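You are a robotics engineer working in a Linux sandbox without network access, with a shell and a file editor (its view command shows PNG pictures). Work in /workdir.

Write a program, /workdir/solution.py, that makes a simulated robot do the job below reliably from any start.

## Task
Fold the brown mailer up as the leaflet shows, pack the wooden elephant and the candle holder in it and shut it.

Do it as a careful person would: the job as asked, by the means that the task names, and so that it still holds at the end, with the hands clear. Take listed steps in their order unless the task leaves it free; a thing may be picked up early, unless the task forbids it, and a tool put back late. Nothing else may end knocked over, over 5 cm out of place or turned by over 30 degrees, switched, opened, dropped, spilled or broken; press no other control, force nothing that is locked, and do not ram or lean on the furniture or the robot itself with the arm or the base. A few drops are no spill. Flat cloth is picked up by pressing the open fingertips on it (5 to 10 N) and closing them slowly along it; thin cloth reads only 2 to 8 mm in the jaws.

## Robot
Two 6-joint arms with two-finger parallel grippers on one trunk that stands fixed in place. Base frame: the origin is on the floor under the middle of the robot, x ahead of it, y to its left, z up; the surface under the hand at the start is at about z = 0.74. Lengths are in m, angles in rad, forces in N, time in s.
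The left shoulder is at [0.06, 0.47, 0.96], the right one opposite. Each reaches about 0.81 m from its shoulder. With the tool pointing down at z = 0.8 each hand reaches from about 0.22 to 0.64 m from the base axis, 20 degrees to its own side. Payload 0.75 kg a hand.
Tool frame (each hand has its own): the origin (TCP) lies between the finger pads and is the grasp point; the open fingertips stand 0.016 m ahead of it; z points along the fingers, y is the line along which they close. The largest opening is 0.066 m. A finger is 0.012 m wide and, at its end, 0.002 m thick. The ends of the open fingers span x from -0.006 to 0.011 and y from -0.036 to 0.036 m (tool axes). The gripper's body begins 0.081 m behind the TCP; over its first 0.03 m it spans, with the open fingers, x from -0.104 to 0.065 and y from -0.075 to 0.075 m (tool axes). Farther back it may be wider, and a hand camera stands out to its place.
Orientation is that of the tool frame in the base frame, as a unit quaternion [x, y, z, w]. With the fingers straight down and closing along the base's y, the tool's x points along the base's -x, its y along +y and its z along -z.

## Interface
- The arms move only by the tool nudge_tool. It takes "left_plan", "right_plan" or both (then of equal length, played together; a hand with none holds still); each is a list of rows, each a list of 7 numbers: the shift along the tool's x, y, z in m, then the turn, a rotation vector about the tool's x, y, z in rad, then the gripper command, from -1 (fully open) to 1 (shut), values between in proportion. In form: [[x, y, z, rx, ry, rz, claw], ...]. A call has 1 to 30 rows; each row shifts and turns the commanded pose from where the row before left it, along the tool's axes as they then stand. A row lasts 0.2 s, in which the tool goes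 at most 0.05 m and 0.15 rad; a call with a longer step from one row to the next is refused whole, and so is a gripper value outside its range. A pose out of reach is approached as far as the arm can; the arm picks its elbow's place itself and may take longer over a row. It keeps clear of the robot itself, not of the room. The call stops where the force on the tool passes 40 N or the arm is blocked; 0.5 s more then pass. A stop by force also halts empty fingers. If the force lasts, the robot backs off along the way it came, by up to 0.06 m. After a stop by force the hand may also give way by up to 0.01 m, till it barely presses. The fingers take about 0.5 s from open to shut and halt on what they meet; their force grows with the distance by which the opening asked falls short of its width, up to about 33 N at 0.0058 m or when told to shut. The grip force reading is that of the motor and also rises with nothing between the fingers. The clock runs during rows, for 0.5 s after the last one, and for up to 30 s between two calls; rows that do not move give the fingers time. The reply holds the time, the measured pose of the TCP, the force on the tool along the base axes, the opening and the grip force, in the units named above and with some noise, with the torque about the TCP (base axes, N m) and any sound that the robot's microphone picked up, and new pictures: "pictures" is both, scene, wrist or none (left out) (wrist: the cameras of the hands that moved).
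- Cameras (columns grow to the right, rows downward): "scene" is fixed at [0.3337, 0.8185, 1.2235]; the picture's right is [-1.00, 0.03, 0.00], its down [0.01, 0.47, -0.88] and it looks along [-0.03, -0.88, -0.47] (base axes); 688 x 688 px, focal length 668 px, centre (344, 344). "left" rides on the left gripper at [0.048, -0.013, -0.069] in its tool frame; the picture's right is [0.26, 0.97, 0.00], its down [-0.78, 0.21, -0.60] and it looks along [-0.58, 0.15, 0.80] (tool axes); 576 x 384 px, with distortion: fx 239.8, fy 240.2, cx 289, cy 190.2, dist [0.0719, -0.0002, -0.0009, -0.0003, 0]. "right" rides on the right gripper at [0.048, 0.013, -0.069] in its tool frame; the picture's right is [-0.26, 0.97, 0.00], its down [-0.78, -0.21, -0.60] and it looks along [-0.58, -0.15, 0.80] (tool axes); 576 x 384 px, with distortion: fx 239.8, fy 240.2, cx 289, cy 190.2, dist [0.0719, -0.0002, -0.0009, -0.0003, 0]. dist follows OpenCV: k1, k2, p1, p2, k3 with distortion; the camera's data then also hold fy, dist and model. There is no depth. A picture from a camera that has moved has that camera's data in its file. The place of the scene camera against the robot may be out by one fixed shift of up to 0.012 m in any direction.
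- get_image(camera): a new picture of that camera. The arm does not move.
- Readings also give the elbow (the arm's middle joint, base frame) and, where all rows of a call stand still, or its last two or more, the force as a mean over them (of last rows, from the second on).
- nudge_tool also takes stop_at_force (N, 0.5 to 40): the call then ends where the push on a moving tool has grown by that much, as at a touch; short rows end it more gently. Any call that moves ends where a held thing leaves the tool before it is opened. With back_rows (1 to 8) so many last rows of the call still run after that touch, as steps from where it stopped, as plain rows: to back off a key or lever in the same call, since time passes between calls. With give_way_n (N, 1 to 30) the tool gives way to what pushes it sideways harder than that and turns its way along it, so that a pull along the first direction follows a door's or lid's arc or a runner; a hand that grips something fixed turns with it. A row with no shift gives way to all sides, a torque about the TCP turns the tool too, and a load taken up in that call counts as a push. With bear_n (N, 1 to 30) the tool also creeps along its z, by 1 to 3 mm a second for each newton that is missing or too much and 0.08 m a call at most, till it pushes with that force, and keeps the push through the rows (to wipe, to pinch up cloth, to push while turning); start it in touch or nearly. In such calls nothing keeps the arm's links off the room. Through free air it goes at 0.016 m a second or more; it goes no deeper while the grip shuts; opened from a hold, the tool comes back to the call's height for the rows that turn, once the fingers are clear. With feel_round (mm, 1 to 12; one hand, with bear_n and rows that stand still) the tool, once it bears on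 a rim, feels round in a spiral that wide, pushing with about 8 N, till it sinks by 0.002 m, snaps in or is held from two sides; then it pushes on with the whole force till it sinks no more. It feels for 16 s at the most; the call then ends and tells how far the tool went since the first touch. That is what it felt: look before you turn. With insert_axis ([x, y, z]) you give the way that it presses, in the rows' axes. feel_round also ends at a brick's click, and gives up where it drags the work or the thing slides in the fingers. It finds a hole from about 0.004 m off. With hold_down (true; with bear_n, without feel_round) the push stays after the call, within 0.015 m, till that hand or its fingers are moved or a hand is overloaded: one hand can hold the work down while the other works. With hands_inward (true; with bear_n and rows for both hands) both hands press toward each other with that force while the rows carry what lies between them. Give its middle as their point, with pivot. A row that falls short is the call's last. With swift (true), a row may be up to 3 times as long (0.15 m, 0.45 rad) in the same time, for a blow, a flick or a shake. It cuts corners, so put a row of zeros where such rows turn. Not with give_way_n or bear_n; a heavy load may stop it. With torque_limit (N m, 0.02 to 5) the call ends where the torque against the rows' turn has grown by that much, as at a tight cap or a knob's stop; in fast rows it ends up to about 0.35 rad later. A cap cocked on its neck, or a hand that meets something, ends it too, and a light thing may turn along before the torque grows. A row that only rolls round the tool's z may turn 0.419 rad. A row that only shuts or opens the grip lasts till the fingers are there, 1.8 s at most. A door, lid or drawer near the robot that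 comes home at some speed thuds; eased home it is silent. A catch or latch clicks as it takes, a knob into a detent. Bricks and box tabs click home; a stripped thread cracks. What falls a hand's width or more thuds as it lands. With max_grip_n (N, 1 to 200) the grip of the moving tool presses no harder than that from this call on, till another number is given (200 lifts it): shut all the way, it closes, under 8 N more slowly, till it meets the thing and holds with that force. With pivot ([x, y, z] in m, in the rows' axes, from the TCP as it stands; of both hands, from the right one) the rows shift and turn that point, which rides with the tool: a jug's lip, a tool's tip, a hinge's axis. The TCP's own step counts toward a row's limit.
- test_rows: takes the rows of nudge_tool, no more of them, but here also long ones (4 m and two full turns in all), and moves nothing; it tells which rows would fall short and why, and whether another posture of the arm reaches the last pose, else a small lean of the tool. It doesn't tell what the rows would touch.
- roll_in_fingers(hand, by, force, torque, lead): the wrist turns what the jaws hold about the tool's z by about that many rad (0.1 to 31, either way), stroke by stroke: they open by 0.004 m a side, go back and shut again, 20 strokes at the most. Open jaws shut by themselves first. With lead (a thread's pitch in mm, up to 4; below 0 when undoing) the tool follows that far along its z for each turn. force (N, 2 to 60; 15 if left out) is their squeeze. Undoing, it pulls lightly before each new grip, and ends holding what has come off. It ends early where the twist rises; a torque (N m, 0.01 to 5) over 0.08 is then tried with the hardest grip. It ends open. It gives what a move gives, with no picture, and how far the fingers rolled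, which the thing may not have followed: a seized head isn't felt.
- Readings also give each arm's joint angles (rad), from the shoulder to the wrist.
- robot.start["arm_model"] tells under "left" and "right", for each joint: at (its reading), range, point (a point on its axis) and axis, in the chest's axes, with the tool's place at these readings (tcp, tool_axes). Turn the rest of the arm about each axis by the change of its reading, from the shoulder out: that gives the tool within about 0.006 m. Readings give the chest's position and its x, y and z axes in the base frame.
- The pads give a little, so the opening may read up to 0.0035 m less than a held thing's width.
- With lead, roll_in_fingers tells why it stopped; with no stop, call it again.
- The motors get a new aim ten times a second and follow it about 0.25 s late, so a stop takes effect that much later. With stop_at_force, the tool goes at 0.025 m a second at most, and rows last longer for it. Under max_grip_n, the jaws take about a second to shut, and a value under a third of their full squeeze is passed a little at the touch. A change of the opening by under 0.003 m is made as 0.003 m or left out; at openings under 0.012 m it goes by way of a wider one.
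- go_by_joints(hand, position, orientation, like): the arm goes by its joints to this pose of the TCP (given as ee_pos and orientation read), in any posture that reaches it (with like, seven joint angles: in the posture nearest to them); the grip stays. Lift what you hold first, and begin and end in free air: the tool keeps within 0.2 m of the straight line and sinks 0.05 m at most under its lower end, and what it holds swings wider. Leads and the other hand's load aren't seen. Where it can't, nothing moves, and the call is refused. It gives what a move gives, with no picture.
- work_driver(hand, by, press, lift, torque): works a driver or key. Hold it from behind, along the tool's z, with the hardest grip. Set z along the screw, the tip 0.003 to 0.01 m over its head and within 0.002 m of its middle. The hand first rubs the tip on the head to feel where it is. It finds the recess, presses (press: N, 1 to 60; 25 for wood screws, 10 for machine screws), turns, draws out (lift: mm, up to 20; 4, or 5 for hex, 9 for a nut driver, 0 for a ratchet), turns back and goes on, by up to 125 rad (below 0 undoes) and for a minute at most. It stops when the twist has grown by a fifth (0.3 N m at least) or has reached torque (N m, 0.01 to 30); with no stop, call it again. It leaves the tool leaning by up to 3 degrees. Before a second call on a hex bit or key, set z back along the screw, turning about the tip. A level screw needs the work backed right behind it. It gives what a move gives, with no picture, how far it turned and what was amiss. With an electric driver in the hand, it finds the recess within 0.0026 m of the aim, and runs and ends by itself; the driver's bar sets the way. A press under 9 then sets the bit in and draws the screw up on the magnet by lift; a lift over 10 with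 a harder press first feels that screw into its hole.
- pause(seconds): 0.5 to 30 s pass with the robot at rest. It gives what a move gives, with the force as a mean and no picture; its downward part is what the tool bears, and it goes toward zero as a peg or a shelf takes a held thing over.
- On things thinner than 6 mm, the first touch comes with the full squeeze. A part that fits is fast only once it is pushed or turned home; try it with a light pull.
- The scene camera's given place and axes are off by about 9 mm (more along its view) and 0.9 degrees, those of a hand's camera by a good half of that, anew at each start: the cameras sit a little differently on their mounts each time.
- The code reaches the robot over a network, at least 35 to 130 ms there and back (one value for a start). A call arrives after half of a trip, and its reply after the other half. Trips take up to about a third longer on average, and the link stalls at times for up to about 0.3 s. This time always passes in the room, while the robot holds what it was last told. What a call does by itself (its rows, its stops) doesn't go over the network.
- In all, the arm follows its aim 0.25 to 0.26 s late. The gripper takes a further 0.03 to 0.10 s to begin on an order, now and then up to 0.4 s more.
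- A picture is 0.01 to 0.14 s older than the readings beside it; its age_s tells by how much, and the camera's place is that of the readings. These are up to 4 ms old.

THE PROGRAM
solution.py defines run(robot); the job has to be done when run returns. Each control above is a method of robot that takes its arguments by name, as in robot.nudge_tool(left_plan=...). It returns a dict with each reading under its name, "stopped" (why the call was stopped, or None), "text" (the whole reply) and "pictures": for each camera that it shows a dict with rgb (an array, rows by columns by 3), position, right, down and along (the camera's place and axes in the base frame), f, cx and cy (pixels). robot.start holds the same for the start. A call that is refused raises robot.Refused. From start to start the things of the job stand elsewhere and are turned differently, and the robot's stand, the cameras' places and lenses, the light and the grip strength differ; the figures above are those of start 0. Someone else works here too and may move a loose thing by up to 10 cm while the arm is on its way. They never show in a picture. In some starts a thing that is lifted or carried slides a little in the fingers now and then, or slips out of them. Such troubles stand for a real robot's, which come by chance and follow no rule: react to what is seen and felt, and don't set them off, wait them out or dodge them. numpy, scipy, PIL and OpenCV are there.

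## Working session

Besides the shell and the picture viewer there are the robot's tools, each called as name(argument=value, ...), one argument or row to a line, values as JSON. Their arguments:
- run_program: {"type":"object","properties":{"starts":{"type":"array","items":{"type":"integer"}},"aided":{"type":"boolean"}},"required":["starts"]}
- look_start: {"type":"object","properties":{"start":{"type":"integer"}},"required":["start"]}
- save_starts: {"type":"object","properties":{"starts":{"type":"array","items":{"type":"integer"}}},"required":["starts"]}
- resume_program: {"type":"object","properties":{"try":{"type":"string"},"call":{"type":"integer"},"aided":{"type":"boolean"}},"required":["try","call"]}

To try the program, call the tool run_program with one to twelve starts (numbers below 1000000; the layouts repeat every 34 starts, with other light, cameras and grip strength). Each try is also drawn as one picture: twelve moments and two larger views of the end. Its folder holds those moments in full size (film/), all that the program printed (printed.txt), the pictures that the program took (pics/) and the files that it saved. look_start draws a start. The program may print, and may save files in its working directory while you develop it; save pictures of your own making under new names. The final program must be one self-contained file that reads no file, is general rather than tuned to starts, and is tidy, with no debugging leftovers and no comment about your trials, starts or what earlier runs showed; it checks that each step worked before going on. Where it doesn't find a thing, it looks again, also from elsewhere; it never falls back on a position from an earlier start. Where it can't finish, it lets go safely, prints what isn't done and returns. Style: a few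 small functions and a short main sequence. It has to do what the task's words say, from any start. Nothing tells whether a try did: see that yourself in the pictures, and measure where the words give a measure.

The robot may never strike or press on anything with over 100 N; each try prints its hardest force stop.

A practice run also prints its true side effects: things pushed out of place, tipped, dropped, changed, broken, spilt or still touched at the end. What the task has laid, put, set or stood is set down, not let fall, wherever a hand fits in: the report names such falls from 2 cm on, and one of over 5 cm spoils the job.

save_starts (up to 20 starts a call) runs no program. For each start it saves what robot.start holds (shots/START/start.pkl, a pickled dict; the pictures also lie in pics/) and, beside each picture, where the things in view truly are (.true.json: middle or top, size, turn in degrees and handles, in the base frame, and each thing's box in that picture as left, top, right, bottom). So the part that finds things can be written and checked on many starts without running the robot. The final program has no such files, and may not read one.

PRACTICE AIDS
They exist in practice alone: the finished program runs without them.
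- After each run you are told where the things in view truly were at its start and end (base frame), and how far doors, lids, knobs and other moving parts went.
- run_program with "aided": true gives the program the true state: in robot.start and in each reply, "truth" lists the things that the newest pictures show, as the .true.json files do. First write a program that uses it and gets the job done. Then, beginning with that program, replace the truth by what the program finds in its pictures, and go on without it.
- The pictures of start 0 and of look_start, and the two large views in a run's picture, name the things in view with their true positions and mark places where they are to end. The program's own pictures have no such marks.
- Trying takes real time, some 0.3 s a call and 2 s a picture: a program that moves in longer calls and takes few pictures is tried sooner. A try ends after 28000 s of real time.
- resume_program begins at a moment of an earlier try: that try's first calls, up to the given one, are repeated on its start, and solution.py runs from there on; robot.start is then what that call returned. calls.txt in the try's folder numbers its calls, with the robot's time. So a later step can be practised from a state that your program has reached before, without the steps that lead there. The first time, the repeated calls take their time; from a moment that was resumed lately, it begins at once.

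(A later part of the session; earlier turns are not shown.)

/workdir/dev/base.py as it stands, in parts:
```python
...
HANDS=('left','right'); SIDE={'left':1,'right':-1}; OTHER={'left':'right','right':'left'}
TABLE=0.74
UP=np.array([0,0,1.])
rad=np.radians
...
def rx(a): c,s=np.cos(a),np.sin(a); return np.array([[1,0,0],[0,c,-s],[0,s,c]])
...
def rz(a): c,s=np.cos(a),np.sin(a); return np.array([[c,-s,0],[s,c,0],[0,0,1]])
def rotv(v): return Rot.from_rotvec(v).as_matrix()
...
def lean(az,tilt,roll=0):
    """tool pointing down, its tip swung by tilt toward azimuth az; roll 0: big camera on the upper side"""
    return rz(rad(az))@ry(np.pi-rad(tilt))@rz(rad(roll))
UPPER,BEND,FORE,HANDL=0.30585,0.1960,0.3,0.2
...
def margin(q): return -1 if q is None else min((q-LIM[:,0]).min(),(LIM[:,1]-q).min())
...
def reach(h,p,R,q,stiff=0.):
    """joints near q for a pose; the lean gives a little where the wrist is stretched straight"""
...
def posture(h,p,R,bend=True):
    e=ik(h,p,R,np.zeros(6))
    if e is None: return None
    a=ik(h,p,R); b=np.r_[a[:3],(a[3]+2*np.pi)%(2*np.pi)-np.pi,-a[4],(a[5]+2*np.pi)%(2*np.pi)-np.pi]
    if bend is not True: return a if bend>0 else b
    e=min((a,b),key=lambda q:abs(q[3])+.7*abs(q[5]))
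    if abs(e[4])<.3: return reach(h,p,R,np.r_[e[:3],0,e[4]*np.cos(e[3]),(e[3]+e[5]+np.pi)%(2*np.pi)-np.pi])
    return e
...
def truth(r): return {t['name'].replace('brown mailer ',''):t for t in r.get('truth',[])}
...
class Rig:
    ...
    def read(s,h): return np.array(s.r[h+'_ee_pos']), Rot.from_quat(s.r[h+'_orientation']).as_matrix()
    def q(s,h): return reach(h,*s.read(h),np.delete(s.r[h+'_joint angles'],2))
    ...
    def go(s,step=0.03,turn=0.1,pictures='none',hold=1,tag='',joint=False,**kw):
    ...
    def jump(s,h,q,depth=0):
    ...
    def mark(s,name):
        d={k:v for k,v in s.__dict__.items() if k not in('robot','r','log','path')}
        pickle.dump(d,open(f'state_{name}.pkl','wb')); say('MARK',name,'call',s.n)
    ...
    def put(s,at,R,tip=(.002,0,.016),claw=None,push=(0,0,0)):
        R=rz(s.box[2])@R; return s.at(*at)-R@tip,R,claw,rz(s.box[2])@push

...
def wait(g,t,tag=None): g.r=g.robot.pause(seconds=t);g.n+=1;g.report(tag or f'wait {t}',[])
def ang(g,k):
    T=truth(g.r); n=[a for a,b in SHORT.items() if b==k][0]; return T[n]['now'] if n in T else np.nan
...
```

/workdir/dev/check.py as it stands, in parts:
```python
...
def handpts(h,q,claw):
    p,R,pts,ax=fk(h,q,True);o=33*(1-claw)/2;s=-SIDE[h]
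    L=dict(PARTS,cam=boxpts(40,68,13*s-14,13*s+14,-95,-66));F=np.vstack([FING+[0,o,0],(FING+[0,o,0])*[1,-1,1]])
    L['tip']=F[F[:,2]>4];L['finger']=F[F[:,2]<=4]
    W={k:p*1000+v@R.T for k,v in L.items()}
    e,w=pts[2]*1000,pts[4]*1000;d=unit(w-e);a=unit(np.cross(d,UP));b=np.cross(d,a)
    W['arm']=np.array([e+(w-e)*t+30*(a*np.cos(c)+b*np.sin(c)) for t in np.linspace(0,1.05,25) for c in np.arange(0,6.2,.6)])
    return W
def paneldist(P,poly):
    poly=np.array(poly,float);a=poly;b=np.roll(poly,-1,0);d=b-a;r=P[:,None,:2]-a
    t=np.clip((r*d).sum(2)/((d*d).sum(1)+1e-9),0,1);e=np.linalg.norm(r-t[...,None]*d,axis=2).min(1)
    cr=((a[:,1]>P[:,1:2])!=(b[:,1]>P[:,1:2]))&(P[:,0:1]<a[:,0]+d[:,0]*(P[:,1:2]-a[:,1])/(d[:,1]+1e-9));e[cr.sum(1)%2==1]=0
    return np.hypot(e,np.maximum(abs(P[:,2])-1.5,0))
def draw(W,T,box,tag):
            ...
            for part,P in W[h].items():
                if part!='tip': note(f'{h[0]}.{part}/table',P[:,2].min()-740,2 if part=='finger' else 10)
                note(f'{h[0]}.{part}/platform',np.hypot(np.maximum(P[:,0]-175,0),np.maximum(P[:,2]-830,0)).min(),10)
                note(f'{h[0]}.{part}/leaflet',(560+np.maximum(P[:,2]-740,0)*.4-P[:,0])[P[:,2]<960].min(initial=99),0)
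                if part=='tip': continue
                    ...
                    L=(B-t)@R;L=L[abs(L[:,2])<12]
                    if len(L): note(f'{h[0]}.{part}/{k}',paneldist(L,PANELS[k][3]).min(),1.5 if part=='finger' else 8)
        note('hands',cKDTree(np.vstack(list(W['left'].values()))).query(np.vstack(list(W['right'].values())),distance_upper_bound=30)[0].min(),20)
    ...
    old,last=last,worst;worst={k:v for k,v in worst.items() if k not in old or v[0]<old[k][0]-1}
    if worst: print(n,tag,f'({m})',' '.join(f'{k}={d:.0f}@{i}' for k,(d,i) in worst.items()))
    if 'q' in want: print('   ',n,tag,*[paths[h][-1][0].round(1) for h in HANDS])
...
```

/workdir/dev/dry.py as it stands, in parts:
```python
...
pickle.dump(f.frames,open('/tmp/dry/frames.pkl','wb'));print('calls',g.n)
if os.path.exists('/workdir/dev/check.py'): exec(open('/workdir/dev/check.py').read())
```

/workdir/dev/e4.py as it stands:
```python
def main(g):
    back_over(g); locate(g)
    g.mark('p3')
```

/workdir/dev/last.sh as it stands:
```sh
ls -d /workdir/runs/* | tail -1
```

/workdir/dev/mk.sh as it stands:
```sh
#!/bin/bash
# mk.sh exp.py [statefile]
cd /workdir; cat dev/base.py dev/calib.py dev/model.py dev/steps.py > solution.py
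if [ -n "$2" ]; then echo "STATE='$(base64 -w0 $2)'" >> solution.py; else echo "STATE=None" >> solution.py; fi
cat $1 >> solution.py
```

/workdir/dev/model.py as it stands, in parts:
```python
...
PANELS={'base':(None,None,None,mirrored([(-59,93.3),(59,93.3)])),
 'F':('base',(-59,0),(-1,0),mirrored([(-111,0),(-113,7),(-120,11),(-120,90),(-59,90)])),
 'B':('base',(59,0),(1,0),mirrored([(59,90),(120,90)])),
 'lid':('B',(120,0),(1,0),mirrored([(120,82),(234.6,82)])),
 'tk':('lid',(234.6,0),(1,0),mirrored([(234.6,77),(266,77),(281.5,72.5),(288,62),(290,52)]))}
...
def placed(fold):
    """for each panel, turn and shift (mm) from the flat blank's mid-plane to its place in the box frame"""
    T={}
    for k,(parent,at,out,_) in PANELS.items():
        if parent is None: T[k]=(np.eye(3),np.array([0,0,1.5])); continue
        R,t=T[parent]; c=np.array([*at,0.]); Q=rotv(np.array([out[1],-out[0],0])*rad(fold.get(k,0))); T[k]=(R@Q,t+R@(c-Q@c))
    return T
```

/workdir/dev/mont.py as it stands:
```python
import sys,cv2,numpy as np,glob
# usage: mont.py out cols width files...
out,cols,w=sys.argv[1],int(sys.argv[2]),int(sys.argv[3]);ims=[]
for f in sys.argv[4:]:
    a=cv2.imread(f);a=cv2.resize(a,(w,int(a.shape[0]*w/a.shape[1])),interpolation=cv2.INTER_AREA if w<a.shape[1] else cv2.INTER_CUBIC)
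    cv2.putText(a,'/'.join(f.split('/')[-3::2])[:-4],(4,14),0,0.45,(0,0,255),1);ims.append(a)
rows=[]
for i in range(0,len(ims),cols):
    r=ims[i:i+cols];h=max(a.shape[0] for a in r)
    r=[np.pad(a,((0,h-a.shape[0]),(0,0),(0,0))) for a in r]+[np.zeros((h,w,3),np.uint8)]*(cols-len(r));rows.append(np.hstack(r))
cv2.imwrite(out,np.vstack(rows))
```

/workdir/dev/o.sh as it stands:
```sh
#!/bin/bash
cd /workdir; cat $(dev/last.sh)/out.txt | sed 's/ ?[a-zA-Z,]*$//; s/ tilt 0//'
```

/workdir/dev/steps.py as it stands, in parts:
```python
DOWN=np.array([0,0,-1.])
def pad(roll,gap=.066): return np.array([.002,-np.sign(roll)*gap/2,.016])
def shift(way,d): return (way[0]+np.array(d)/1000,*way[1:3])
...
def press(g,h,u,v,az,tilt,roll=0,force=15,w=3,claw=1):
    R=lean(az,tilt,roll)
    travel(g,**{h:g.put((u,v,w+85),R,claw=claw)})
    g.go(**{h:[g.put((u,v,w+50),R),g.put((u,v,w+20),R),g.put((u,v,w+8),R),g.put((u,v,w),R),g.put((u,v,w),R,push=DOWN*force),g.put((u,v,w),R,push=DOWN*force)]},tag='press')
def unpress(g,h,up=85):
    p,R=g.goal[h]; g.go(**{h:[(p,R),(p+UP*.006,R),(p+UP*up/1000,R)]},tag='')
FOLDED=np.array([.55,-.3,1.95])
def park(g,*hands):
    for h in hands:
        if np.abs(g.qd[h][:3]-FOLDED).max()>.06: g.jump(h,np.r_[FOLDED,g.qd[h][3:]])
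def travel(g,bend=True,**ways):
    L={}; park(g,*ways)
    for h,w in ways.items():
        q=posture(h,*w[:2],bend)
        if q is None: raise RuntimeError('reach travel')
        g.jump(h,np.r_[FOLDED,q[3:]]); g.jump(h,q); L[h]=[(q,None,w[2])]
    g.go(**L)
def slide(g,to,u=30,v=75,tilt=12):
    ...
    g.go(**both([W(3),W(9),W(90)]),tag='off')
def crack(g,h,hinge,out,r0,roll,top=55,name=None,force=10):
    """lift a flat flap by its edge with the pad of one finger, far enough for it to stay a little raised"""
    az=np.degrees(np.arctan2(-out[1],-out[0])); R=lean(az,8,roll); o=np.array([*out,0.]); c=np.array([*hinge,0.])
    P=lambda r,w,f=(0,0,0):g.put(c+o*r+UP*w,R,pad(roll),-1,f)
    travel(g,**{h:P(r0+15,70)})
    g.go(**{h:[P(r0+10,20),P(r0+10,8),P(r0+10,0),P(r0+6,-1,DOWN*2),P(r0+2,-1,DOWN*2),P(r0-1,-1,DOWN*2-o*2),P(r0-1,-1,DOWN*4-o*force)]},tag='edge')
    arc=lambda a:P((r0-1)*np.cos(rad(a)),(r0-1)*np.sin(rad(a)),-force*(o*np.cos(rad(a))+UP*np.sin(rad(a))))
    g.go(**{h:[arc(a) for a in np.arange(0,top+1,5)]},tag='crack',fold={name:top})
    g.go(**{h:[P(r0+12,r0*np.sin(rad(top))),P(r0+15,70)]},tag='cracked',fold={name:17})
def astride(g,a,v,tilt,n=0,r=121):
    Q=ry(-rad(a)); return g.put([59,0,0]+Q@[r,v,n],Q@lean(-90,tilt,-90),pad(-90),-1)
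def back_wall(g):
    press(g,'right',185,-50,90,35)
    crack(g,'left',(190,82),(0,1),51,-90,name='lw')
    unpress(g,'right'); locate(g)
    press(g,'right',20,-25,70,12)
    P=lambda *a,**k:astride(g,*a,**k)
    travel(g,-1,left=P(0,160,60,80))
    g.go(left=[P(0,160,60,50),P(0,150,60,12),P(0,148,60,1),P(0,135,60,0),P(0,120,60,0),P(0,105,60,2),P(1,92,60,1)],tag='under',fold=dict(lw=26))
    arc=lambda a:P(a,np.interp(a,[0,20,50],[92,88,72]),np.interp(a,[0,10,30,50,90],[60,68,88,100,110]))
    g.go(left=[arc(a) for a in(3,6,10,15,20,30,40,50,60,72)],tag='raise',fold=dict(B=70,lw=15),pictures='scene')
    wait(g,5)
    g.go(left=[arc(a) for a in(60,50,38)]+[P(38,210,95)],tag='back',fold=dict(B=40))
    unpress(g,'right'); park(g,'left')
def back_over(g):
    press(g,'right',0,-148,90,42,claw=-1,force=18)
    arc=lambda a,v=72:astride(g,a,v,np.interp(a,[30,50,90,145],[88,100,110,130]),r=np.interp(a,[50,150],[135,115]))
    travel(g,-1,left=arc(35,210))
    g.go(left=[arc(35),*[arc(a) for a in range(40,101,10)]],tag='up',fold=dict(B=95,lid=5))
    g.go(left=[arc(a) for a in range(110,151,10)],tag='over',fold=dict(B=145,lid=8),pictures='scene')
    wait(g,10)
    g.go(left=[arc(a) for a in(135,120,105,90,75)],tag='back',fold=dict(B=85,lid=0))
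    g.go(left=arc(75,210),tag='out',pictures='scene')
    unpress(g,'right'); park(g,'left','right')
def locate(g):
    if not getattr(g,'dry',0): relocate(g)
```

```bash
cd /workdir; dev/o.sh; ls $(dev/last.sh)/pics
```

```text
#69 press |r e[ 3 -1  5] r1 F[-2 -4 28] w66  || [0.349, 0.001, 0.742] 0 B=28 rt=0 lw=16
#74 up |l e[ 0 -1  2] r0 F[ 9 -4 -7] w66  || [0.35, 0.001, 0.742] 0 B=23 rt=1 lw=11
#75 over |l e[ 0 -1  1] r0 F[ 8 -4 -8] w66  || [0.35, 0.001, 0.742] 0 rt=1
#76 wait 10  || [0.35, 0.001, 0.742] 0 rt=1
#77 back |l e[-2  0 -1] r0 F[-10   3   4] w66  || [0.35, 0.001, 0.742] 0 B=23 rt=1 lid=-1 lw=11
#78 out |l e[2 0 1] r0 F[10 -1 -7] w66  || [0.35, 0.001, 0.742] 0 B=23 rt=1 lw=11
MARK p3 call 81
104_scene.json
104_scene.png
108_scene.json
108_scene.png
```

```bash
cd /workdir; d=$(dev/last.sh); ls $d/film; python dev/mont.py pics/a.png 3 420 $d/film/*0[3-9]*.* 2>&1 | tail -1
```

```text
00_143s.png
01_152s.png
02_152s.png
03_161s.png
04_171s.png
05_185s.png
06_185s.png
07_188s.png
08_198s.png
09_204s.png
10_204s.png
11_209s.png
```

View /workdir/pics/a.png

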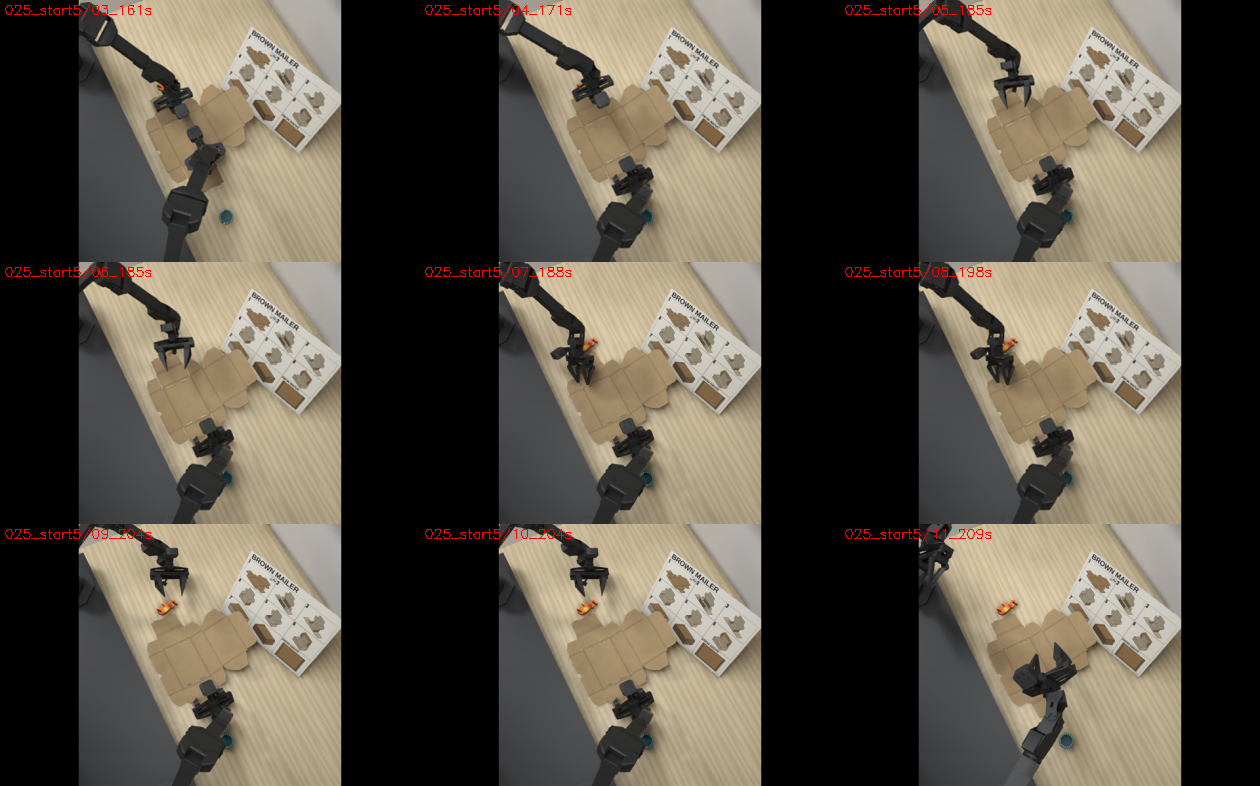

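```bash
cd /workdir; python - <<'E'
s=open('dev/steps.py').read()
a=s.index('def back_over');b=s.index('def locate')
s=s[:a]+'''def back_over(g):
    a0=see(g,'B',28)
    press(g,'right',0,-148,90,42,claw=-1,force=18)
    arc=lambda a,v=72,n=0:astride(g,a,v,np.interp(a,[20,50,90,145],[72,90,110,130]),n,r=np.interp(a,[50,150],[135,115]))
    travel(g,-1,left=arc(a0,190,-18))
    g.go(left=[arc(a0,72,-18),*[arc(a) for a in range(40,101,10)]],tag='up',fold=dict(B=95,lid=5))
    g.go(left=[arc(a) for a in range(110,151,10)],tag='over',fold=dict(B=145,lid=8),pictures='scene')
    wait(g,10)
    g.go(left=[arc(a) for a in(135,120,105,90,75)],tag='back',fold=dict(B=85,lid=0))
    g.go(left=arc(75,210),tag='out',pictures='scene')
    unpress(g,'right'); park(g,'left','right')
def see(g,k,guess):
    if getattr(g,'dry',0): return guess
    if np.isnan(ang(g,k)): g.r=dict(g.r,**g.robot.get_image(camera='scene')); g.n+=1
    a=ang(g,k); return guess if np.isnan(a) else a
'''+s[b:]
open('dev/steps.py','w').write(s)
E
dev/mk.sh dev/e4.py runs/022_start5/state_p2b.pkl; python dev/dry.py up over
```

```text
calls 81
7  (15) l.bigcam/leaflet=-15@14
9 up (20) l.finger/lw=0@2 l.finger/lid=0@4
```

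resume_program(
  try="022_start5",
  call=64,
  aided=true,
)

```text
start 5: the program ran to its end; ended at 209 s after 18 calls; force stops 0; side effects: none; picture: runs/026_start5/film.png
truly, at the start (base frame, m): brown mailer middle [0.315, -0.041, 0.741], turned -87.0 degrees; wooden elephant middle [0.385, 0.263, 0.748], turned -159.0 degrees; brown mailer inside top [0.319, -0.04, 0.743], turned -87.0 degrees; candle holder middle [0.342, -0.339, 0.75], turned -90.0 degrees; brown mailer right inner wall middle [0.325, -0.231, 0.741], turned to 0.0 degrees (shut 90.0, open 0.0); brown mailer right wall top middle [0.323, -0.198, 0.741], turned to 0.0 degrees (shut 90.0, open 0.0); brown mailer right back ear middle [0.409, -0.152, 0.741], turned to 0.0 degrees (shut 90.0, open 0.0); brown mailer right outer wall middle [0.321, -0.164, 0.741], turned to -0.0 degrees (shut 90.0, open 0.0); brown mailer right lid wing middle [0.498, -0.136, 0.741], turned to 0.0 degrees (shut 90.0, open 0.0); brown mailer right front ear middle [0.233, -0.161, 0.741], turned to -0.0 degrees (shut 90.0, open 0.0); brown mailer left outer wall middle [0.308, 0.083, 0.741], turned to -0.0 degrees (shut 90.0, open 0.0); brown mailer left wall top middle [0.306, 0.117, 0.741], turned to 0.0 degrees (shut 90.0, open 0.0); brown mailer left front ear middle [0.22, 0.071, 0.741], turned to -0.0 degrees (shut 90.0, open 0.0); brown mailer left inner wall middle [0.304, 0.15, 0.741], turned to 0.0 degrees (shut 90.0, open 0.0); brown mailer back wall middle [0.404, -0.036, 0.741], turned to -0.0 degrees (shut 90.0, open 0.0); brown mailer left back ear middle [0.397, 0.08, 0.741], turned to 0.0 degrees (shut 90.0, open 0.0)
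truly, at the end (base frame, m): brown mailer middle [0.349, 0.002, 0.742], turned -90.0 degrees; wooden elephant middle [0.386, 0.259, 0.748], turned -157.0 degrees; brown mailer inside top [0.353, 0.002, 0.743], turned -90.0 degrees; candle holder middle [0.342, -0.339, 0.75], turned -90.0 degrees; brown mailer tuck flap middle [0.424, 0.002, 0.943], turned to 0.1 degrees (shut 90.0, open 0.0); brown mailer right lid wing middle [0.42, -0.103, 0.86], turned to 0.1 degrees (shut 90.0, open 0.0); brown mailer lid middle [0.419, 0.002, 0.859], turned to 5.0 degrees (shut 90.0, open 0.0); brown mailer left lid wing middle [0.413, 0.105, 0.861], turned to 15.9 degrees (shut 90.0, open 0.0); brown mailer right back ear middle [0.412, -0.114, 0.77], turned to -1.1 degrees (shut 90.0, open 0.0); brown mailer right wall top middle [0.349, -0.156, 0.742], turned to 0.6 degrees (shut 90.0, open 0.0); brown mailer back wall middle [0.412, 0.002, 0.772], turned to 81.9 degrees (shut 90.0, open 0.0); brown mailer right outer wall middle [0.349, -0.122, 0.742], turned to -0.0 degrees (shut 90.0, open 0.0); brown mailer right inner wall middle [0.349, -0.189, 0.742], turned to 0.0 degrees (shut 90.0, open 0.0)
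truly, parts that move: brown mailer right inner wall turns from 90 (shut) to 0 (open) degrees: 0 at the start, 0 to 0 on the way, 0 at the end; brown mailer right wall top turns from 90 (shut) to 0 (open) degrees: 0 at the start, 0 to 0.6 on the way, 0.6 at the end; brown mailer right back ear turns from 90 (shut) to 0 (open) degrees: 0 at the start, -8.5 to 0.1 on the way, -1.1 at the end; brown mailer right outer wall turns from 90 (shut) to 0 (open) degrees: -0 at the start, -0.1 to -0 on the way, -0 at the end; brown mailer right lid wing turns from 90 (shut) to 0 (open) degrees: 0 at the start, 0 to 0.1 on the way, 0.1 at the end; brown mailer right front ear turns from 90 (shut) to 0 (open) degrees: -0 at the start, -0 to 0.7 on the way, 0.7 at the end; brown mailer left outer wall turns from 90 (shut) to 0 (open) degrees: -0 at the start, -0 to -0 on the way, 0 at the end; brown mailer left wall top turns from 90 (shut) to 0 (open) degrees: 0 at the start, 0 to 0.2 on the way, 0.2 at the end
```

```bash
cd /workdir; dev/o.sh; d=$(dev/last.sh); python dev/mont.py pics/a.png 2 500 $d/pics/*scene.png
```

```text
#70 press |r e[ 4 -1  5] r1 F[-4 -6 28] w66  || [0.349, 0.001, 0.742] 0 B=28 rt=0 lw=16
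#75 up |l e[2 0 4] r1 F[10 -3 -5] w66  || [0.349, 0.001, 0.742] 0 rfe=1 rt=1 lid=6 lw=16
#76 over |l e[ 4 -3  7] r1 F[ 8 -5 -1] w66  || [0.349, 0.001, 0.742] 0 rfe=1 lbe=-4 rbe=-5 rt=1 lid=18 lw=16
#77 wait 10  || [0.349, 0.002, 0.742] 0 rfe=1 lbe=-8 rbe=-8 rt=1 lid=15 lw=16
#78 back |l e[-1  0 -1] r0 F[-10   3   4] w66  || [0.349, 0.002, 0.742] 0 B=82 rfe=1 lbe=-1 rbe=-1 rt=1 lid=5 lw=16
#79 out |l e[2 0 1] r0 F[ 9 -1 -8] w66  || [0.349, 0.002, 0.742] 0 B=82 rfe=1 lbe=-1 rbe=-1 rt=1 lw=16
MARK p3 call 82
```

View /workdir/pics/a.png

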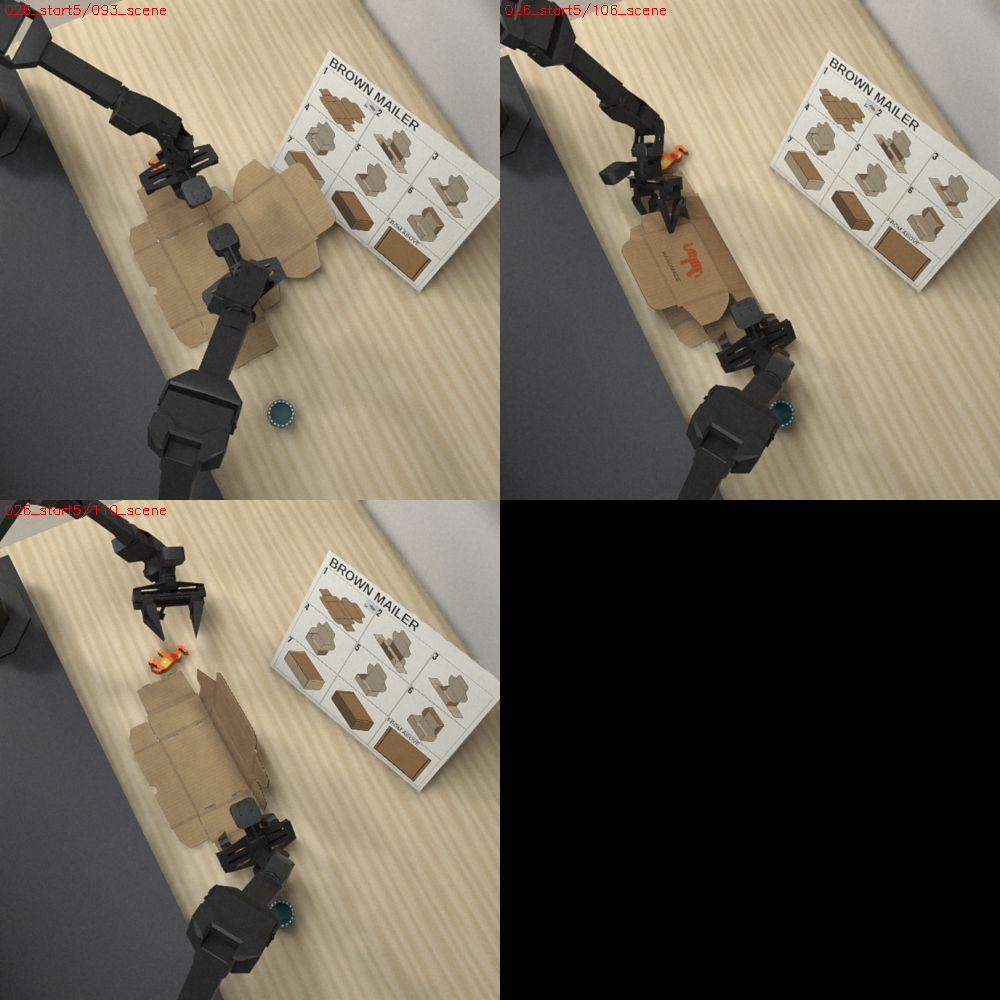

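```bash
cd /workdir; cat > dev/opt.py <<'E'
# static clearance search: exec this, then search(frames, {name:(lo,hi)})
NOOUT=1
for _f in('base','model','steps'): exec(open(f'/workdir/dev/{_f}.py').read())
_c=open('/workdir/dev/check.py').read();exec(_c[:_c.index('prev={}')])
class G(Rig):
    def __init__(s,box): s.box=np.array(box,float)
g=G([.356,0,0])
def score(frames,verbose=False,pics=None):
    worst={};q={};ims=[]
    def note(k,d,i):
        if d<worst.get(k,(99,))[0]: worst[k]=(d,i)
    for i,(ways,fold,touch) in enumerate(frames):
        W={};T=placed(fold)
        for h in HANDS:
            if h not in ways: W[h]=handpts(h,np.r_[FOLDED,0,1.4,0],1);continue
            w=ways[h];a=reach(h,*w[:2],q[h]) if h in q else posture(h,*w[:2],ways.get('bend'+h[0],True))
            if a is None: return -99-i
            if h in q: note(h[0]+'.swing',(1.5-abs(a-q[h])[3])*30,i)
            q[h]=a;W[h]=handpts(h,a,w[2]);note(h[0]+'.limit',np.degrees(margin(a))*1.5,i);note(h[0]+'.elbow',np.degrees(a[2]-BEND)-15,i)
            note(h[0]+'.sing',abs(a[4])*30+8*(abs(a[3])<.3),i)
            for part,P in W[h].items():
                if part not in('tip','finger'): note(f'{h[0]}.{part}/table',P[:,2].min()-740,i)
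                if part=='finger': note(f'{h[0]}.{part}/table',(P[:,2].min()-740)*5+8,i)
                note(f'{h[0]}.{part}/platform',np.hypot(np.maximum(P[:,0]-175,0),np.maximum(P[:,2]-830,0)).min(),i)
                note(f'{h[0]}.{part}/leaflet',(575+np.maximum(P[:,2]-740,0)*.4-P[:,0])[P[:,2]<960].min(initial=99),i)
                B=(P-[g.box[0]*1000,g.box[1]*1000,740])@rz(g.box[2])
                for k,(R,t) in T.items():
                    if part in('tip','finger') and (h[0]+'.'+k in touch or abs(R[2,2]-1)<1e-6 and t[2]<2): continue
                    L=(B-t)@R;pp=np.array(PANELS[k][3]);L=L[(abs(L[:,2])<25)&(L[:,:2]>pp.min(0)-25).all(1)&(L[:,:2]<pp.max(0)+25).all(1)]
                    if len(L): note(f'{h[0]}.{part}/{k}',paneldist(L,pp).min()*(2 if part in('tip','finger') else 1),i)
        if all(h in ways for h in HANDS):
            A,B=[np.vstack(list(W[h].values())) for h in HANDS];d=cKDTree(A).query(B,distance_upper_bound=40)[0];note('hands',min(d.min(),40)-5-(d<10).sum()*.03,i)
        if pics and i in pics: ims.append(draw(W,T,g.box,str(i)))
    if ims: cv2.imwrite('/workdir/pics/a.png',np.vstack(ims))
    v=sorted(worst.items(),key=lambda x:x[1][0])
    if verbose: print('  ',' '.join(f'{k}={d:.0f}@{i}' for k,(d,i) in v[:7]),*[x.round(1) for x in q.values()])
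    d=np.array([x[1][0] for x in v]);return -3*np.log(np.exp(-d/3).sum())
def search(make,space,secs=40,bonus=lambda **p:0,x0=None,seed=0,pics=None):
    rng=np.random.default_rng(seed);K=list(space);lo,hi=np.array([space[k] for k in K],float).T;t0=time.time();pool=[]
    def f(x): p=dict(zip(K,x));return score(make(**p))+bonus(**p)
    if x0: x=np.array([x0[k] for k in K],float);pool.append((f(x),x))
    while time.time()-t0<secs:
        u=(time.time()-t0)/secs
        if u<.3 and not x0: x=rng.uniform(lo,hi)
        else: x=np.clip(pool[int(rng.integers(0,min(len(pool),max(1,int(8*(1-u))))))][1]+rng.normal(size=len(K))*(hi-lo)*.15*(1.1-u)*(rng.random(len(K))<.5),lo,hi)
        pool.append((f(x),x));pool.sort(key=lambda a:-a[0])
    p=dict(zip(K,pool[0][1].round()));print(len(pool),round(pool[0][0],1),{k:int(v) for k,v in p.items()});score(make(**p),True,pics);return p
E
cat > /tmp/o1.py <<'E'
exec(open('/workdir/dev/opt.py').read())
def make(hu,dv,az,tilt,roll,v,t2,side):
    F=[]
    for a in(0,45,90,120,148):
        r=np.interp(a,[60,100],[61,50]);R=rx(rad(-side))@lean(0,np.interp(a,[60,148],[8,t2]),-90)
        F.append(({'left':g.put((-59-r*np.cos(rad(a)),v,r*np.sin(rad(a))),R,pad(-90),-1),'right':g.put((hu,v-dv,3),lean(az,tilt,roll),claw=1)},dict(B=84,lid=5,lw=16,F=a),['l.F']))
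    return F
search(make,dict(hu=(0,25),dv=(0,40),az=(50,120),tilt=(20,55),roll=(-180,180),v=(20,75),t2=(8,30),side=(0,10)),60,lambda hu,dv,**k:-hu*.1-dv*.15,pics=[0,4])
E
python /tmp/o1.py
```

```text
436 -5.6 {'hu': 0, 'dv': 0, 'az': 93, 'tilt': 43, 'roll': -162, 'v': 38, 't2': 20, 'side': 9}
   hands=-0@0 r.rail/B=0@0 r.rail/lid=0@0 r.bigcam/rfe=0@3 r.finger/F=0@3 r.bigcam/F=1@3 l.rail/platform=4@0 [ 1.   0.6  1.6 -0.4  0.6  2.9] [0.9 0.8 1.5 1.3 0.5 1.6]
```

View /workdir/pics/a.png

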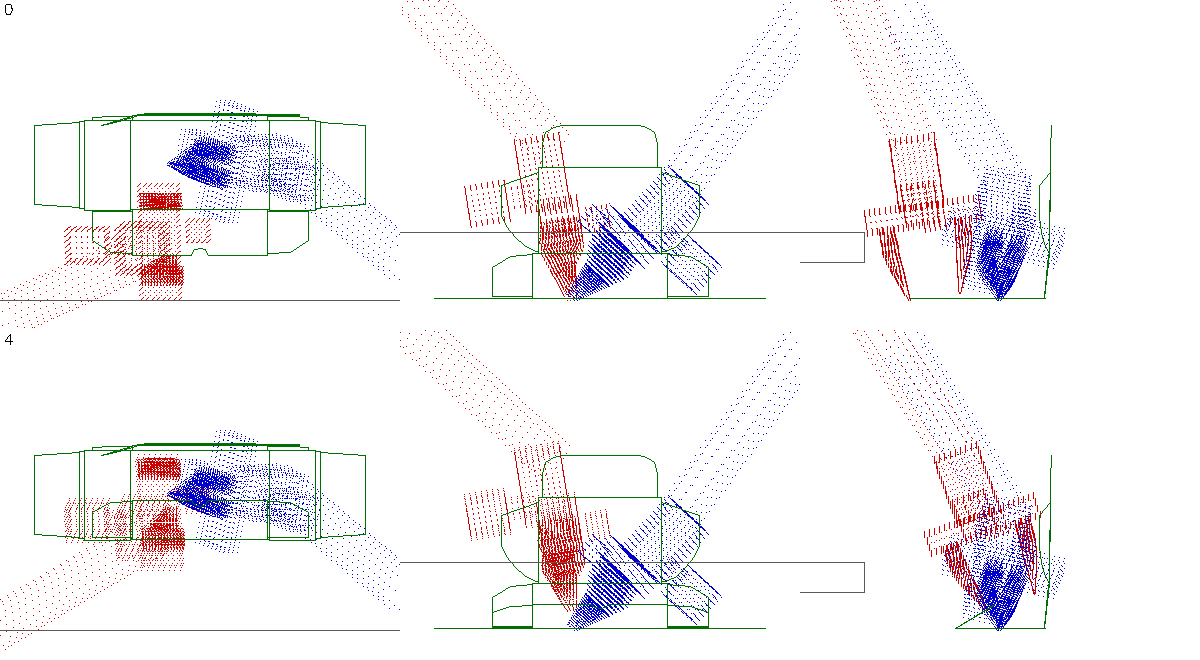

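```bash
cd /workdir; python - <<'E'
s=open('dev/opt.py').read()
s=s.replace("if len(L): note(f'{h[0]}.{part}/{k}',paneldist(L,pp).min()*(2 if part in('tip','finger') else 1),i)","if len(L): d=paneldist(L,pp);note(f'{h[0]}.{part}/{k}',d.min()*(2 if part in('tip','finger') else 1)-(d<4).sum()**.5,i)")
s=s.replace("(d<10).sum()*.03","(d<10).sum()**.5")
open('dev/opt.py','w').write(s)
E
cat > /tmp/o1.py <<'E'
import sys
exec(open('/workdir/dev/opt.py').read())
g.box[0]=.37
AS=eval(sys.argv[1])
def make(hu,dv,az,tilt,roll,v,t2,side):
    F=[]
    for a in AS:
        r=np.interp(a,[60,100],[61,50]);R=rx(rad(-side))@lean(0,np.interp(a,[60,148],[8,t2]),-90)
        F.append(({'left':g.put((-59-r*np.cos(rad(a)),v,r*np.sin(rad(a))),R,pad(-90),-1),'right':g.put((hu,v-dv,3),lean(az,tilt,roll),claw=1)},dict(B=84,lid=5,lw=16,F=a),['l.F']))
    return F
search(make,dict(hu=(-20,25),dv=(0,110),az=(40,120),tilt=(20,55),roll=(-130,130),v=(30,80),t2=(8,30),side=(-10,20)),90,lambda hu,dv,**k:-hu*.1-dv*.15,x0=dict(hu=10,dv=70,az=85,tilt=40,roll=int(sys.argv[2]),v=70,t2=18,side=5))
E
python /tmp/o1.py 0,60,100,148 90 & python /tmp/o1.py 0,60 90; wait
```

```text
1509 9.5 {'hu': -20, 'dv': 12, 'az': 93, 'tilt': 42, 'roll': -77, 'v': 59, 't2': 10, 'side': 20}
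   r.sing=15@0 r.cam/B=15@0 hands=15@1 r.cam/lid=15@0 l.rail/platform=16@0 r.rail/F=16@1 l.sing=16@0 [1.  0.5 1.9 0.2 0.4 2.4] [ 0.9  0.8  1.5 -1.9 -0.5  0.1]
728 -9.6 {'hu': -6, 'dv': 0, 'az': 117, 'tilt': 49, 'roll': 112, 'v': 59, 't2': 24, 'side': 14}
   r.wrist/lid=-7@0 r.wrist/rw=-4@0 hands=-4@3 r.finger/F=-2@3 l.limit=-2@3 r.wrist/B=-2@0 r.arm/rw=-2@0 [ 1.   0.6  1.8 -0.6  0.4  3.1] [0.8 1.1 1.1 1.1 1.  0.1]
```

```bash
cd /workdir; cat > /tmp/o1.py <<'E'
import sys
exec(open('/workdir/dev/opt.py').read())
g.box[0]=.37
def make(hu,dv,az,tilt,roll,v,t2,side,v2):
    F=[]
    for a in(0,50,95):
        r=np.interp(a,[60,100],[61,52]);R=rx(rad(-side))@lean(0,np.interp(a,[50,95],[8,t2]),-90)
        F.append(({'left':g.put((-59-r*np.cos(rad(a)),v+v2*(a>60),r*np.sin(rad(a))),R,pad(-90),-1),'right':g.put((hu,v-dv,3),lean(az,tilt,roll),claw=1)},dict(B=84,lid=5,lw=16,F=a),['l.F']))
    return F
def make2(hu,hv,az,tilt,v,t1,t2,side,roll,yaw):
    F=[]
    for a in(45,90,148):
        r=50;R=rx(rad(-side))@lean(yaw,np.interp(a,[45,148],[t1,t2]),roll)
        F.append(({'left':g.put((-59-r*np.cos(rad(a)),v,r*np.sin(rad(a))),R,claw=1),'right':g.put((hu,hv,3),lean(az,tilt,0),claw=-1)},dict(B=84,lid=5,lw=16,F=a),['l.F']))
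    return F
if sys.argv[1]=='1': search(make,dict(hu=(-25,5),dv=(0,70),az=(60,120),tilt=(20,55),roll=(-130,-50),v=(30,75),t2=(5,20),side=(0,15),v2=(0,1)),70,lambda hu,dv,side,**k:-hu*.1-dv*.1-side*.1,x0=dict(hu=-20,dv=30,az=93,tilt=42,roll=-77,v=60,t2=10,side=15,v2=0))
else: search(make2,dict(hu=(-5,25),hv=(-200,-150),az=(89,91),tilt=(0,45),v=(-40,60),t1=(18,35),t2=(10,35),side=(-10,25),roll=(-180,180),yaw=(-1,1)),70,lambda v,hv,**k:-v*.03+hv*.03)
E
python /tmp/o1.py 1 & python /tmp/o1.py 2; wait
```

```text
976 15.3 {'hu': 11, 'hv': -177, 'az': 90, 'tilt': 7, 'v': 1, 't1': 18, 't2': 23, 'side': -6, 'roll': -156, 'yaw': 1}
   l.bigcam/platform=22@0 l.rail/platform=25@0 r.sing=28@0 l.limit=30@2 l.sing=32@2 hands=32@2 r.finger/rbe=37@0 [ 1.2  0.9  1.2 -0.5  1.1 -2.2] [ 0.7  0.6  1.8  0.2  0.7 -1. ]
1004 4.8 {'hu': -23, 'dv': 24, 'az': 97, 'tilt': 43, 'roll': -84, 'v': 65, 't2': 18, 'side': 15, 'v2': 0}
   hands=12@2 r.cam/B=12@0 r.cam/lid=12@0 r.finger/F=12@2 r.rail/F=13@2 r.wrist/F=14@2 r.rail/rfe=15@2 [ 1.   0.5  1.8 -0.3  0.5  2.9] [ 0.9  0.8  1.5 -1.9 -0.6 -0.2]
```

```bash
cd /workdir; python - <<'E'
s=open('dev/steps.py').read()
a=s.index('def crack');b=s.index('def astride')
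s=s[:a]+'''def crack(g,h,hinge,out,r0,roll,top=50,name=None,force=10,lift=2.5,side=0,tilts=(8,8),dwell=0):
    """lift a flat flap by its edge with the pad of one finger, far enough for it to stay a little raised"""
    az=np.degrees(np.arctan2(-out[1],-out[0])); o=np.array([*out,0.]); c=np.array([*hinge,0.])
    R=lambda a:rotv(o*rad(side))@lean(az,np.interp(a,[50,95],tilts),roll)
    P=lambda r,w,f=(0,0,0),a=0:g.put(c+o*r+UP*w,R(a),pad(roll),-1,f)
    travel(g,**{h:P(r0+15,70)})
    g.go(**{h:[P(r0+10,20),P(r0+10,8),P(r0+10,0),P(r0+6,-1,DOWN*2),P(r0+2,-1,DOWN*2),P(r0-1,-1,DOWN*2-o*2),P(r0-1,-1,DOWN*3-o*force)]},tag='edge')
    def arc(a):
        co,si=np.cos(rad(a)),np.sin(rad(a)); r=np.interp(a,[55,95],[r0-1,r0-9])
        return P(r*co,r*si,-np.interp(a,[15,55],[force,1])*(o*co+UP*si)+lift*min(a/10,1)*(UP*co-o*si),a)
    for lo in range(0,top,25): g.go(**{h:[arc(a) for a in np.arange(lo,min(lo+25,top)+1,5)]},tag='crack',fold={name:min(lo+25,top)})
    if dwell: wait(g,dwell)
    g.go(**{h:([P(10,55,a=95),P(r0-15,52,a=70)] if top>70 else [])+[P(r0+12,r0*np.sin(rad(min(top,60)))),P(r0+15,80)]},tag='cracked',fold={name:top*.45})
'''+s[b:]
s=s.replace("def see(","""def front_wall(g):
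    press(g,'right',-22,41,97,43,-84,force=14)
    crack(g,'left',(-59,65),(-1,0),61,-90,top=90,name='F',lift=4,side=15,tilts=(8,18),dwell=3)
    park(g,'left'); unpress(g,'right'); locate(g)
def front_over(g):
    a0=see(g,'F',45)
    press(g,'right',10,-172,90,10,claw=-1,force=15)
    def arc(a,n=0,r=50):
        co,si=np.cos(rad(a)),np.sin(rad(a)); return g.put((-59-r*co-n*si,15,r*si-n*co),rx(rad(6))@lean(0,20,-156),claw=1)
    travel(g,left=shift(arc(a0,22),(0,0,70)))
    g.go(left=[arc(a0,22),arc(a0,5),*[arc(a) for a in range(int(a0)+5,101,10)]],tag='up',fold=dict(F=95))
    g.go(left=[arc(a) for a in range(108,149,8)],tag='over',fold=dict(F=145),pictures='scene')
    wait(g,10)
    g.go(left=[arc(a) for a in(135,120,105,90,75)]+[shift(arc(75),(0,0,70))],tag='back',fold=dict(F=85))
    unpress(g,'right'); park(g,'left','right')
def see(""")
open('dev/steps.py','w').write(s)
E
cat > dev/e4.py <<'E'
def main(g):
    front_wall(g); g.mark('p4')
    front_over(g); locate(g); g.mark('p5')
E
dev/mk.sh dev/e4.py runs/026_start5/state_p3.pkl; python dev/dry.py
```

```text
calls 113
1  (15) r.cam/lid=7@12 r.cam/tk=6@12
7 edge (8) l.rail/platform=0@2
9 crack (6) hands=18@5
13 cracked (5) l.limit=6@0
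16  (15) r.cam/lid=7@2 r.cam/tk=6@2
24 up (10) l.rail/platform=0@2 l.bigcam/platform=2@2 l.finger/platform=8@2 l.finger/F=0@8
```

```bash
cd /workdir; python - <<'E'
s=open('dev/steps.py').read()
s=s.replace("press(g,'right',20,-25,70,12)","press(g,'right',-32,-40,180,0,force=17)")
s=s.replace("for a in(3,6,10,15,20,30,40,50,60,72)],tag='raise',fold=dict(B=70,lw=15),pictures='scene')","for a in(3,6,10,15,20,30,40,50,60,70,80,90,102)],tag='raise',fold=dict(B=97,lid=7,lw=15))")
s=s.replace("for a in(60,50,38)]+[P(38,210,95)],tag='back',fold=dict(B=40))","for a in(85,70,55,45)]+[P(45,210,95)],tag='back',fold=dict(B=50,lid=0))")
s=s.replace("a0=see(g,'B',28)","a0=see(g,'B',50)").replace("[arc(a0,72,-18),*[arc(a) for a in range(40,101,10)]]","[arc(a0,72,-18),*[arc(a) for a in range(60,101,10)]]")
s=s.replace("def see(","""def thing(g,name):
    if getattr(g,'dry',0): return {'wooden elephant':(np.array([.392,.263]),-159),'candle holder':(np.array([.349,-.339]),0)}[name]
    g.r=dict(g.r,**g.robot.get_image(camera='scene')); g.n+=1; t=truth(g.r)[name]; return np.array(t['centre'][:2])+[.0074,0],t['yaw']
def pick(g,h,xy,az,z=.003):
    R=lean(az,0); P=lambda dz,c:(np.r_[xy,TABLE+z+dz]-R@[.002,0,.016],R,c)
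    travel(g,**{h:P(.09,-1)}); g.go(**{h:[P(.02,-1),P(0,-1)]},tag='down'); g.go(**{h:P(0,1)},hold=5,max_grip_n=15,tag='grip'); g.go(**{h:P(.1,1)},tag='lift')
def place(g,h,xy,az,z=.003,gap=-1):
    R=lean(az,0); P=lambda dz,c:(np.r_[xy,TABLE+z+dz]-R@[.002,0,.016],R,c)
    g.go(**{h:[P(.1,1),P(.015,1),P(0,1)]},tag='lower'); g.go(**{h:P(0,gap)},hold=4,max_grip_n=200); g.go(**{h:P(.1,gap)},tag='placed')
def clear_items(g):
    xy,yaw=thing(g,'wooden elephant'); az=(yaw+90)%180-90; pick(g,'left',xy,az); place(g,'left',(.27,.45),az); park(g,'left')
    xy,yaw=thing(g,'candle holder'); pick(g,'right',xy,20); place(g,'right',(.27,-.45),20); park(g,'right')
def see(""")
open('dev/steps.py','w').write(s)
E
cat > dev/e4.py <<'E'
def main(g):
    for h in HANDS: g.jump(h,np.r_[FOLDED,g.qd[h][3:]])
    clear_items(g)
    slide(g,np.array([.255,0,0]),u=40,v=110); locate(g); park(g,'left')
    g.mark('p1')
    back_wall(g); locate(g)
    slide(g,np.array([.39,0,0]),u=0,v=125); locate(g); park(g,'left')
    g.mark('p2')
    back_over(g); locate(g)
    g.mark('p3')
    front_wall(g); g.mark('p4')
    front_over(g); locate(g); g.mark('p5')
E
dev/mk.sh dev/e4.py runs/006_start5/state_cal.pkl; python dev/dry.py
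```

```text
calls 133
53 under (8) l.finger/table=0@4 l.finger/lw=1@7
54 raise (27) l.finger/lid=1@26 l.finger/lw=0@26 r.cam/lid=3@26
65 grab (7) l.rail/platform=4@4 r.rail/platform=4@4
75  (15) l.rail/leaflet=-6@14
77 up (14) l.finger/lid=1@13 l.finger/lw=0@13
94 crack (6) hands=18@5
109 up (10) l.bigcam/platform=2@2 l.finger/F=0@8
```

```bash
cd /workdir; python - <<'E'
s=open('dev/steps.py').read()
s=s.replace("press(g,'right',-32,-40,180,0,force=17)","press(g,'right',-40,-40,0,4,180,force=17)")
s=s.replace("rx(rad(6))@lean(0,20,-156)","rx(rad(6))@lean(0,np.interp(a,[50,148],[14,22]),-156)").replace("arc(a0,22)","arc(a0,14,56)").replace("arc(a0,5)","arc(a0,5,53)")
open('dev/steps.py','w').write(s)
E
sed -i 's/u=0,v=125/u=25,v=120/' dev/e4.py
dev/mk.sh dev/e4.py runs/006_start5/state_cal.pkl; python dev/dry.py
```

```text
calls 133
48 press (7) r.finger/platform=5@4
53 under (8) l.finger/table=0@4 l.finger/lw=1@7
54 raise (27) l.finger/lid=1@26 l.finger/lw=0@26
75  (15) l.rail/leaflet=-6@14
77 up (14) l.finger/lid=1@13 l.finger/lw=0@13
94 crack (6) hands=18@5
109 up (10) l.finger/F=0@6
```

resume_program(
  try="006_start5",
  call=17,
  aided=true,
)

```text
start 5: the program ran to its end; ended at 155 s after 51 calls; force stops 0; side effects: gift box is still touched; picture: runs/027_start5/film.png
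truly, at the start (base frame, m): brown mailer middle [0.315, -0.041, 0.741], turned -87.0 degrees; wooden elephant middle [0.385, 0.263, 0.748], turned -159.0 degrees; brown mailer inside top [0.319, -0.04, 0.743], turned -87.0 degrees; candle holder middle [0.342, -0.339, 0.75], turned -90.0 degrees; brown mailer right inner wall middle [0.325, -0.231, 0.741], turned to 0.0 degrees (shut 90.0, open 0.0); brown mailer right wall top middle [0.323, -0.198, 0.741], turned to 0.0 degrees (shut 90.0, open 0.0); brown mailer right back ear middle [0.409, -0.152, 0.741], turned to 0.0 degrees (shut 90.0, open 0.0); brown mailer right outer wall middle [0.321, -0.164, 0.741], turned to -0.0 degrees (shut 90.0, open 0.0); brown mailer right lid wing middle [0.498, -0.136, 0.741], turned to 0.0 degrees (shut 90.0, open 0.0); brown mailer right front ear middle [0.233, -0.161, 0.741], turned to -0.0 degrees (shut 90.0, open 0.0); brown mailer left outer wall middle [0.308, 0.083, 0.741], turned to -0.0 degrees (shut 90.0, open 0.0); brown mailer left wall top middle [0.306, 0.117, 0.741], turned to 0.0 degrees (shut 90.0, open 0.0); brown mailer left front ear middle [0.22, 0.071, 0.741], turned to -0.0 degrees (shut 90.0, open 0.0); brown mailer left inner wall middle [0.304, 0.15, 0.741], turned to 0.0 degrees (shut 90.0, open 0.0); brown mailer back wall middle [0.404, -0.036, 0.741], turned to -0.0 degrees (shut 90.0, open 0.0); brown mailer left back ear middle [0.397, 0.08, 0.741], turned to 0.0 degrees (shut 90.0, open 0.0)
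truly, at the end (base frame, m): brown mailer middle [0.259, -0.004, 0.741], turned -90.0 degrees; wooden elephant middle [0.265, 0.448, 0.748], turned -160.0 degrees; brown mailer inside top [0.263, -0.004, 0.743], turned -90.0 degrees; candle holder middle [0.263, -0.451, 0.75], turned -84.0 degrees; brown mailer front wall middle [0.17, -0.005, 0.742], turned to 0.0 degrees (shut 90.0, open 0.0); brown mailer right front ear middle [0.171, -0.121, 0.742], turned to 0.0 degrees (shut 90.0, open 0.0); brown mailer right outer wall middle [0.259, -0.128, 0.742], turned to 0.0 degrees (shut 90.0, open 0.0); brown mailer left lid wing middle [0.437, 0.099, 0.75], turned to 22.7 degrees (shut 90.0, open 0.0); brown mailer right wall top middle [0.259, -0.162, 0.742], turned to 0.1 degrees (shut 90.0, open 0.0); brown mailer back wall middle [0.349, -0.004, 0.741], turned to -0.0 degrees (shut 90.0, open 0.0); brown mailer left back ear middle [0.347, 0.112, 0.742], turned to 0.0 degrees (shut 90.0, open 0.0); brown mailer right back ear middle [0.348, -0.12, 0.742], turned to 0.1 degrees (shut 90.0, open 0.0); brown mailer lid middle [0.436, -0.004, 0.742], turned to 0.0 degrees (shut 90.0, open 0.0); brown mailer right inner wall middle [0.26, -0.195, 0.742], turned to -0.0 degrees (shut 90.0, open 0.0); brown mailer left front ear middle [0.17, 0.112, 0.742], turned to 0.0 degrees (shut 90.0, open 0.0); brown mailer left outer wall middle [0.258, 0.12, 0.742], turned to 0.0 degrees (shut 90.0, open 0.0)
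truly, parts that move: brown mailer right inner wall turns from 90 (shut) to 0 (open) degrees: 0 at the start, 0 to 0 on the way, -0 at the end; brown mailer right wall top turns from 90 (shut) to 0 (open) degrees: 0 at the start, 0 to 0.1 on the way, 0.1 at the end; brown mailer right back ear turns from 90 (shut) to 0 (open) degrees: 0 at the start, 0 to 0.1 on the way, 0.1 at the end; brown mailer right outer wall turns from 90 (shut) to 0 (open) degrees: -0 at the start, -0 to -0 on the way, 0 at the end; brown mailer right lid wing turns from 90 (shut) to 0 (open) degrees: 0 at the start, 0 to 0.1 on the way, 0.1 at the end; brown mailer right front ear turns from 90 (shut) to 0 (open) degrees: -0 at the start, -0 to -0 on the way, 0 at the end; brown mailer left outer wall turns from 90 (shut) to 0 (open) degrees: -0 at the start, -0 to -0 on the way, 0 at the end; brown mailer left wall top turns from 90 (shut) to 0 (open) degrees: 0 at the start, 0 to 0.1 on the way, 0.1 at the end
```

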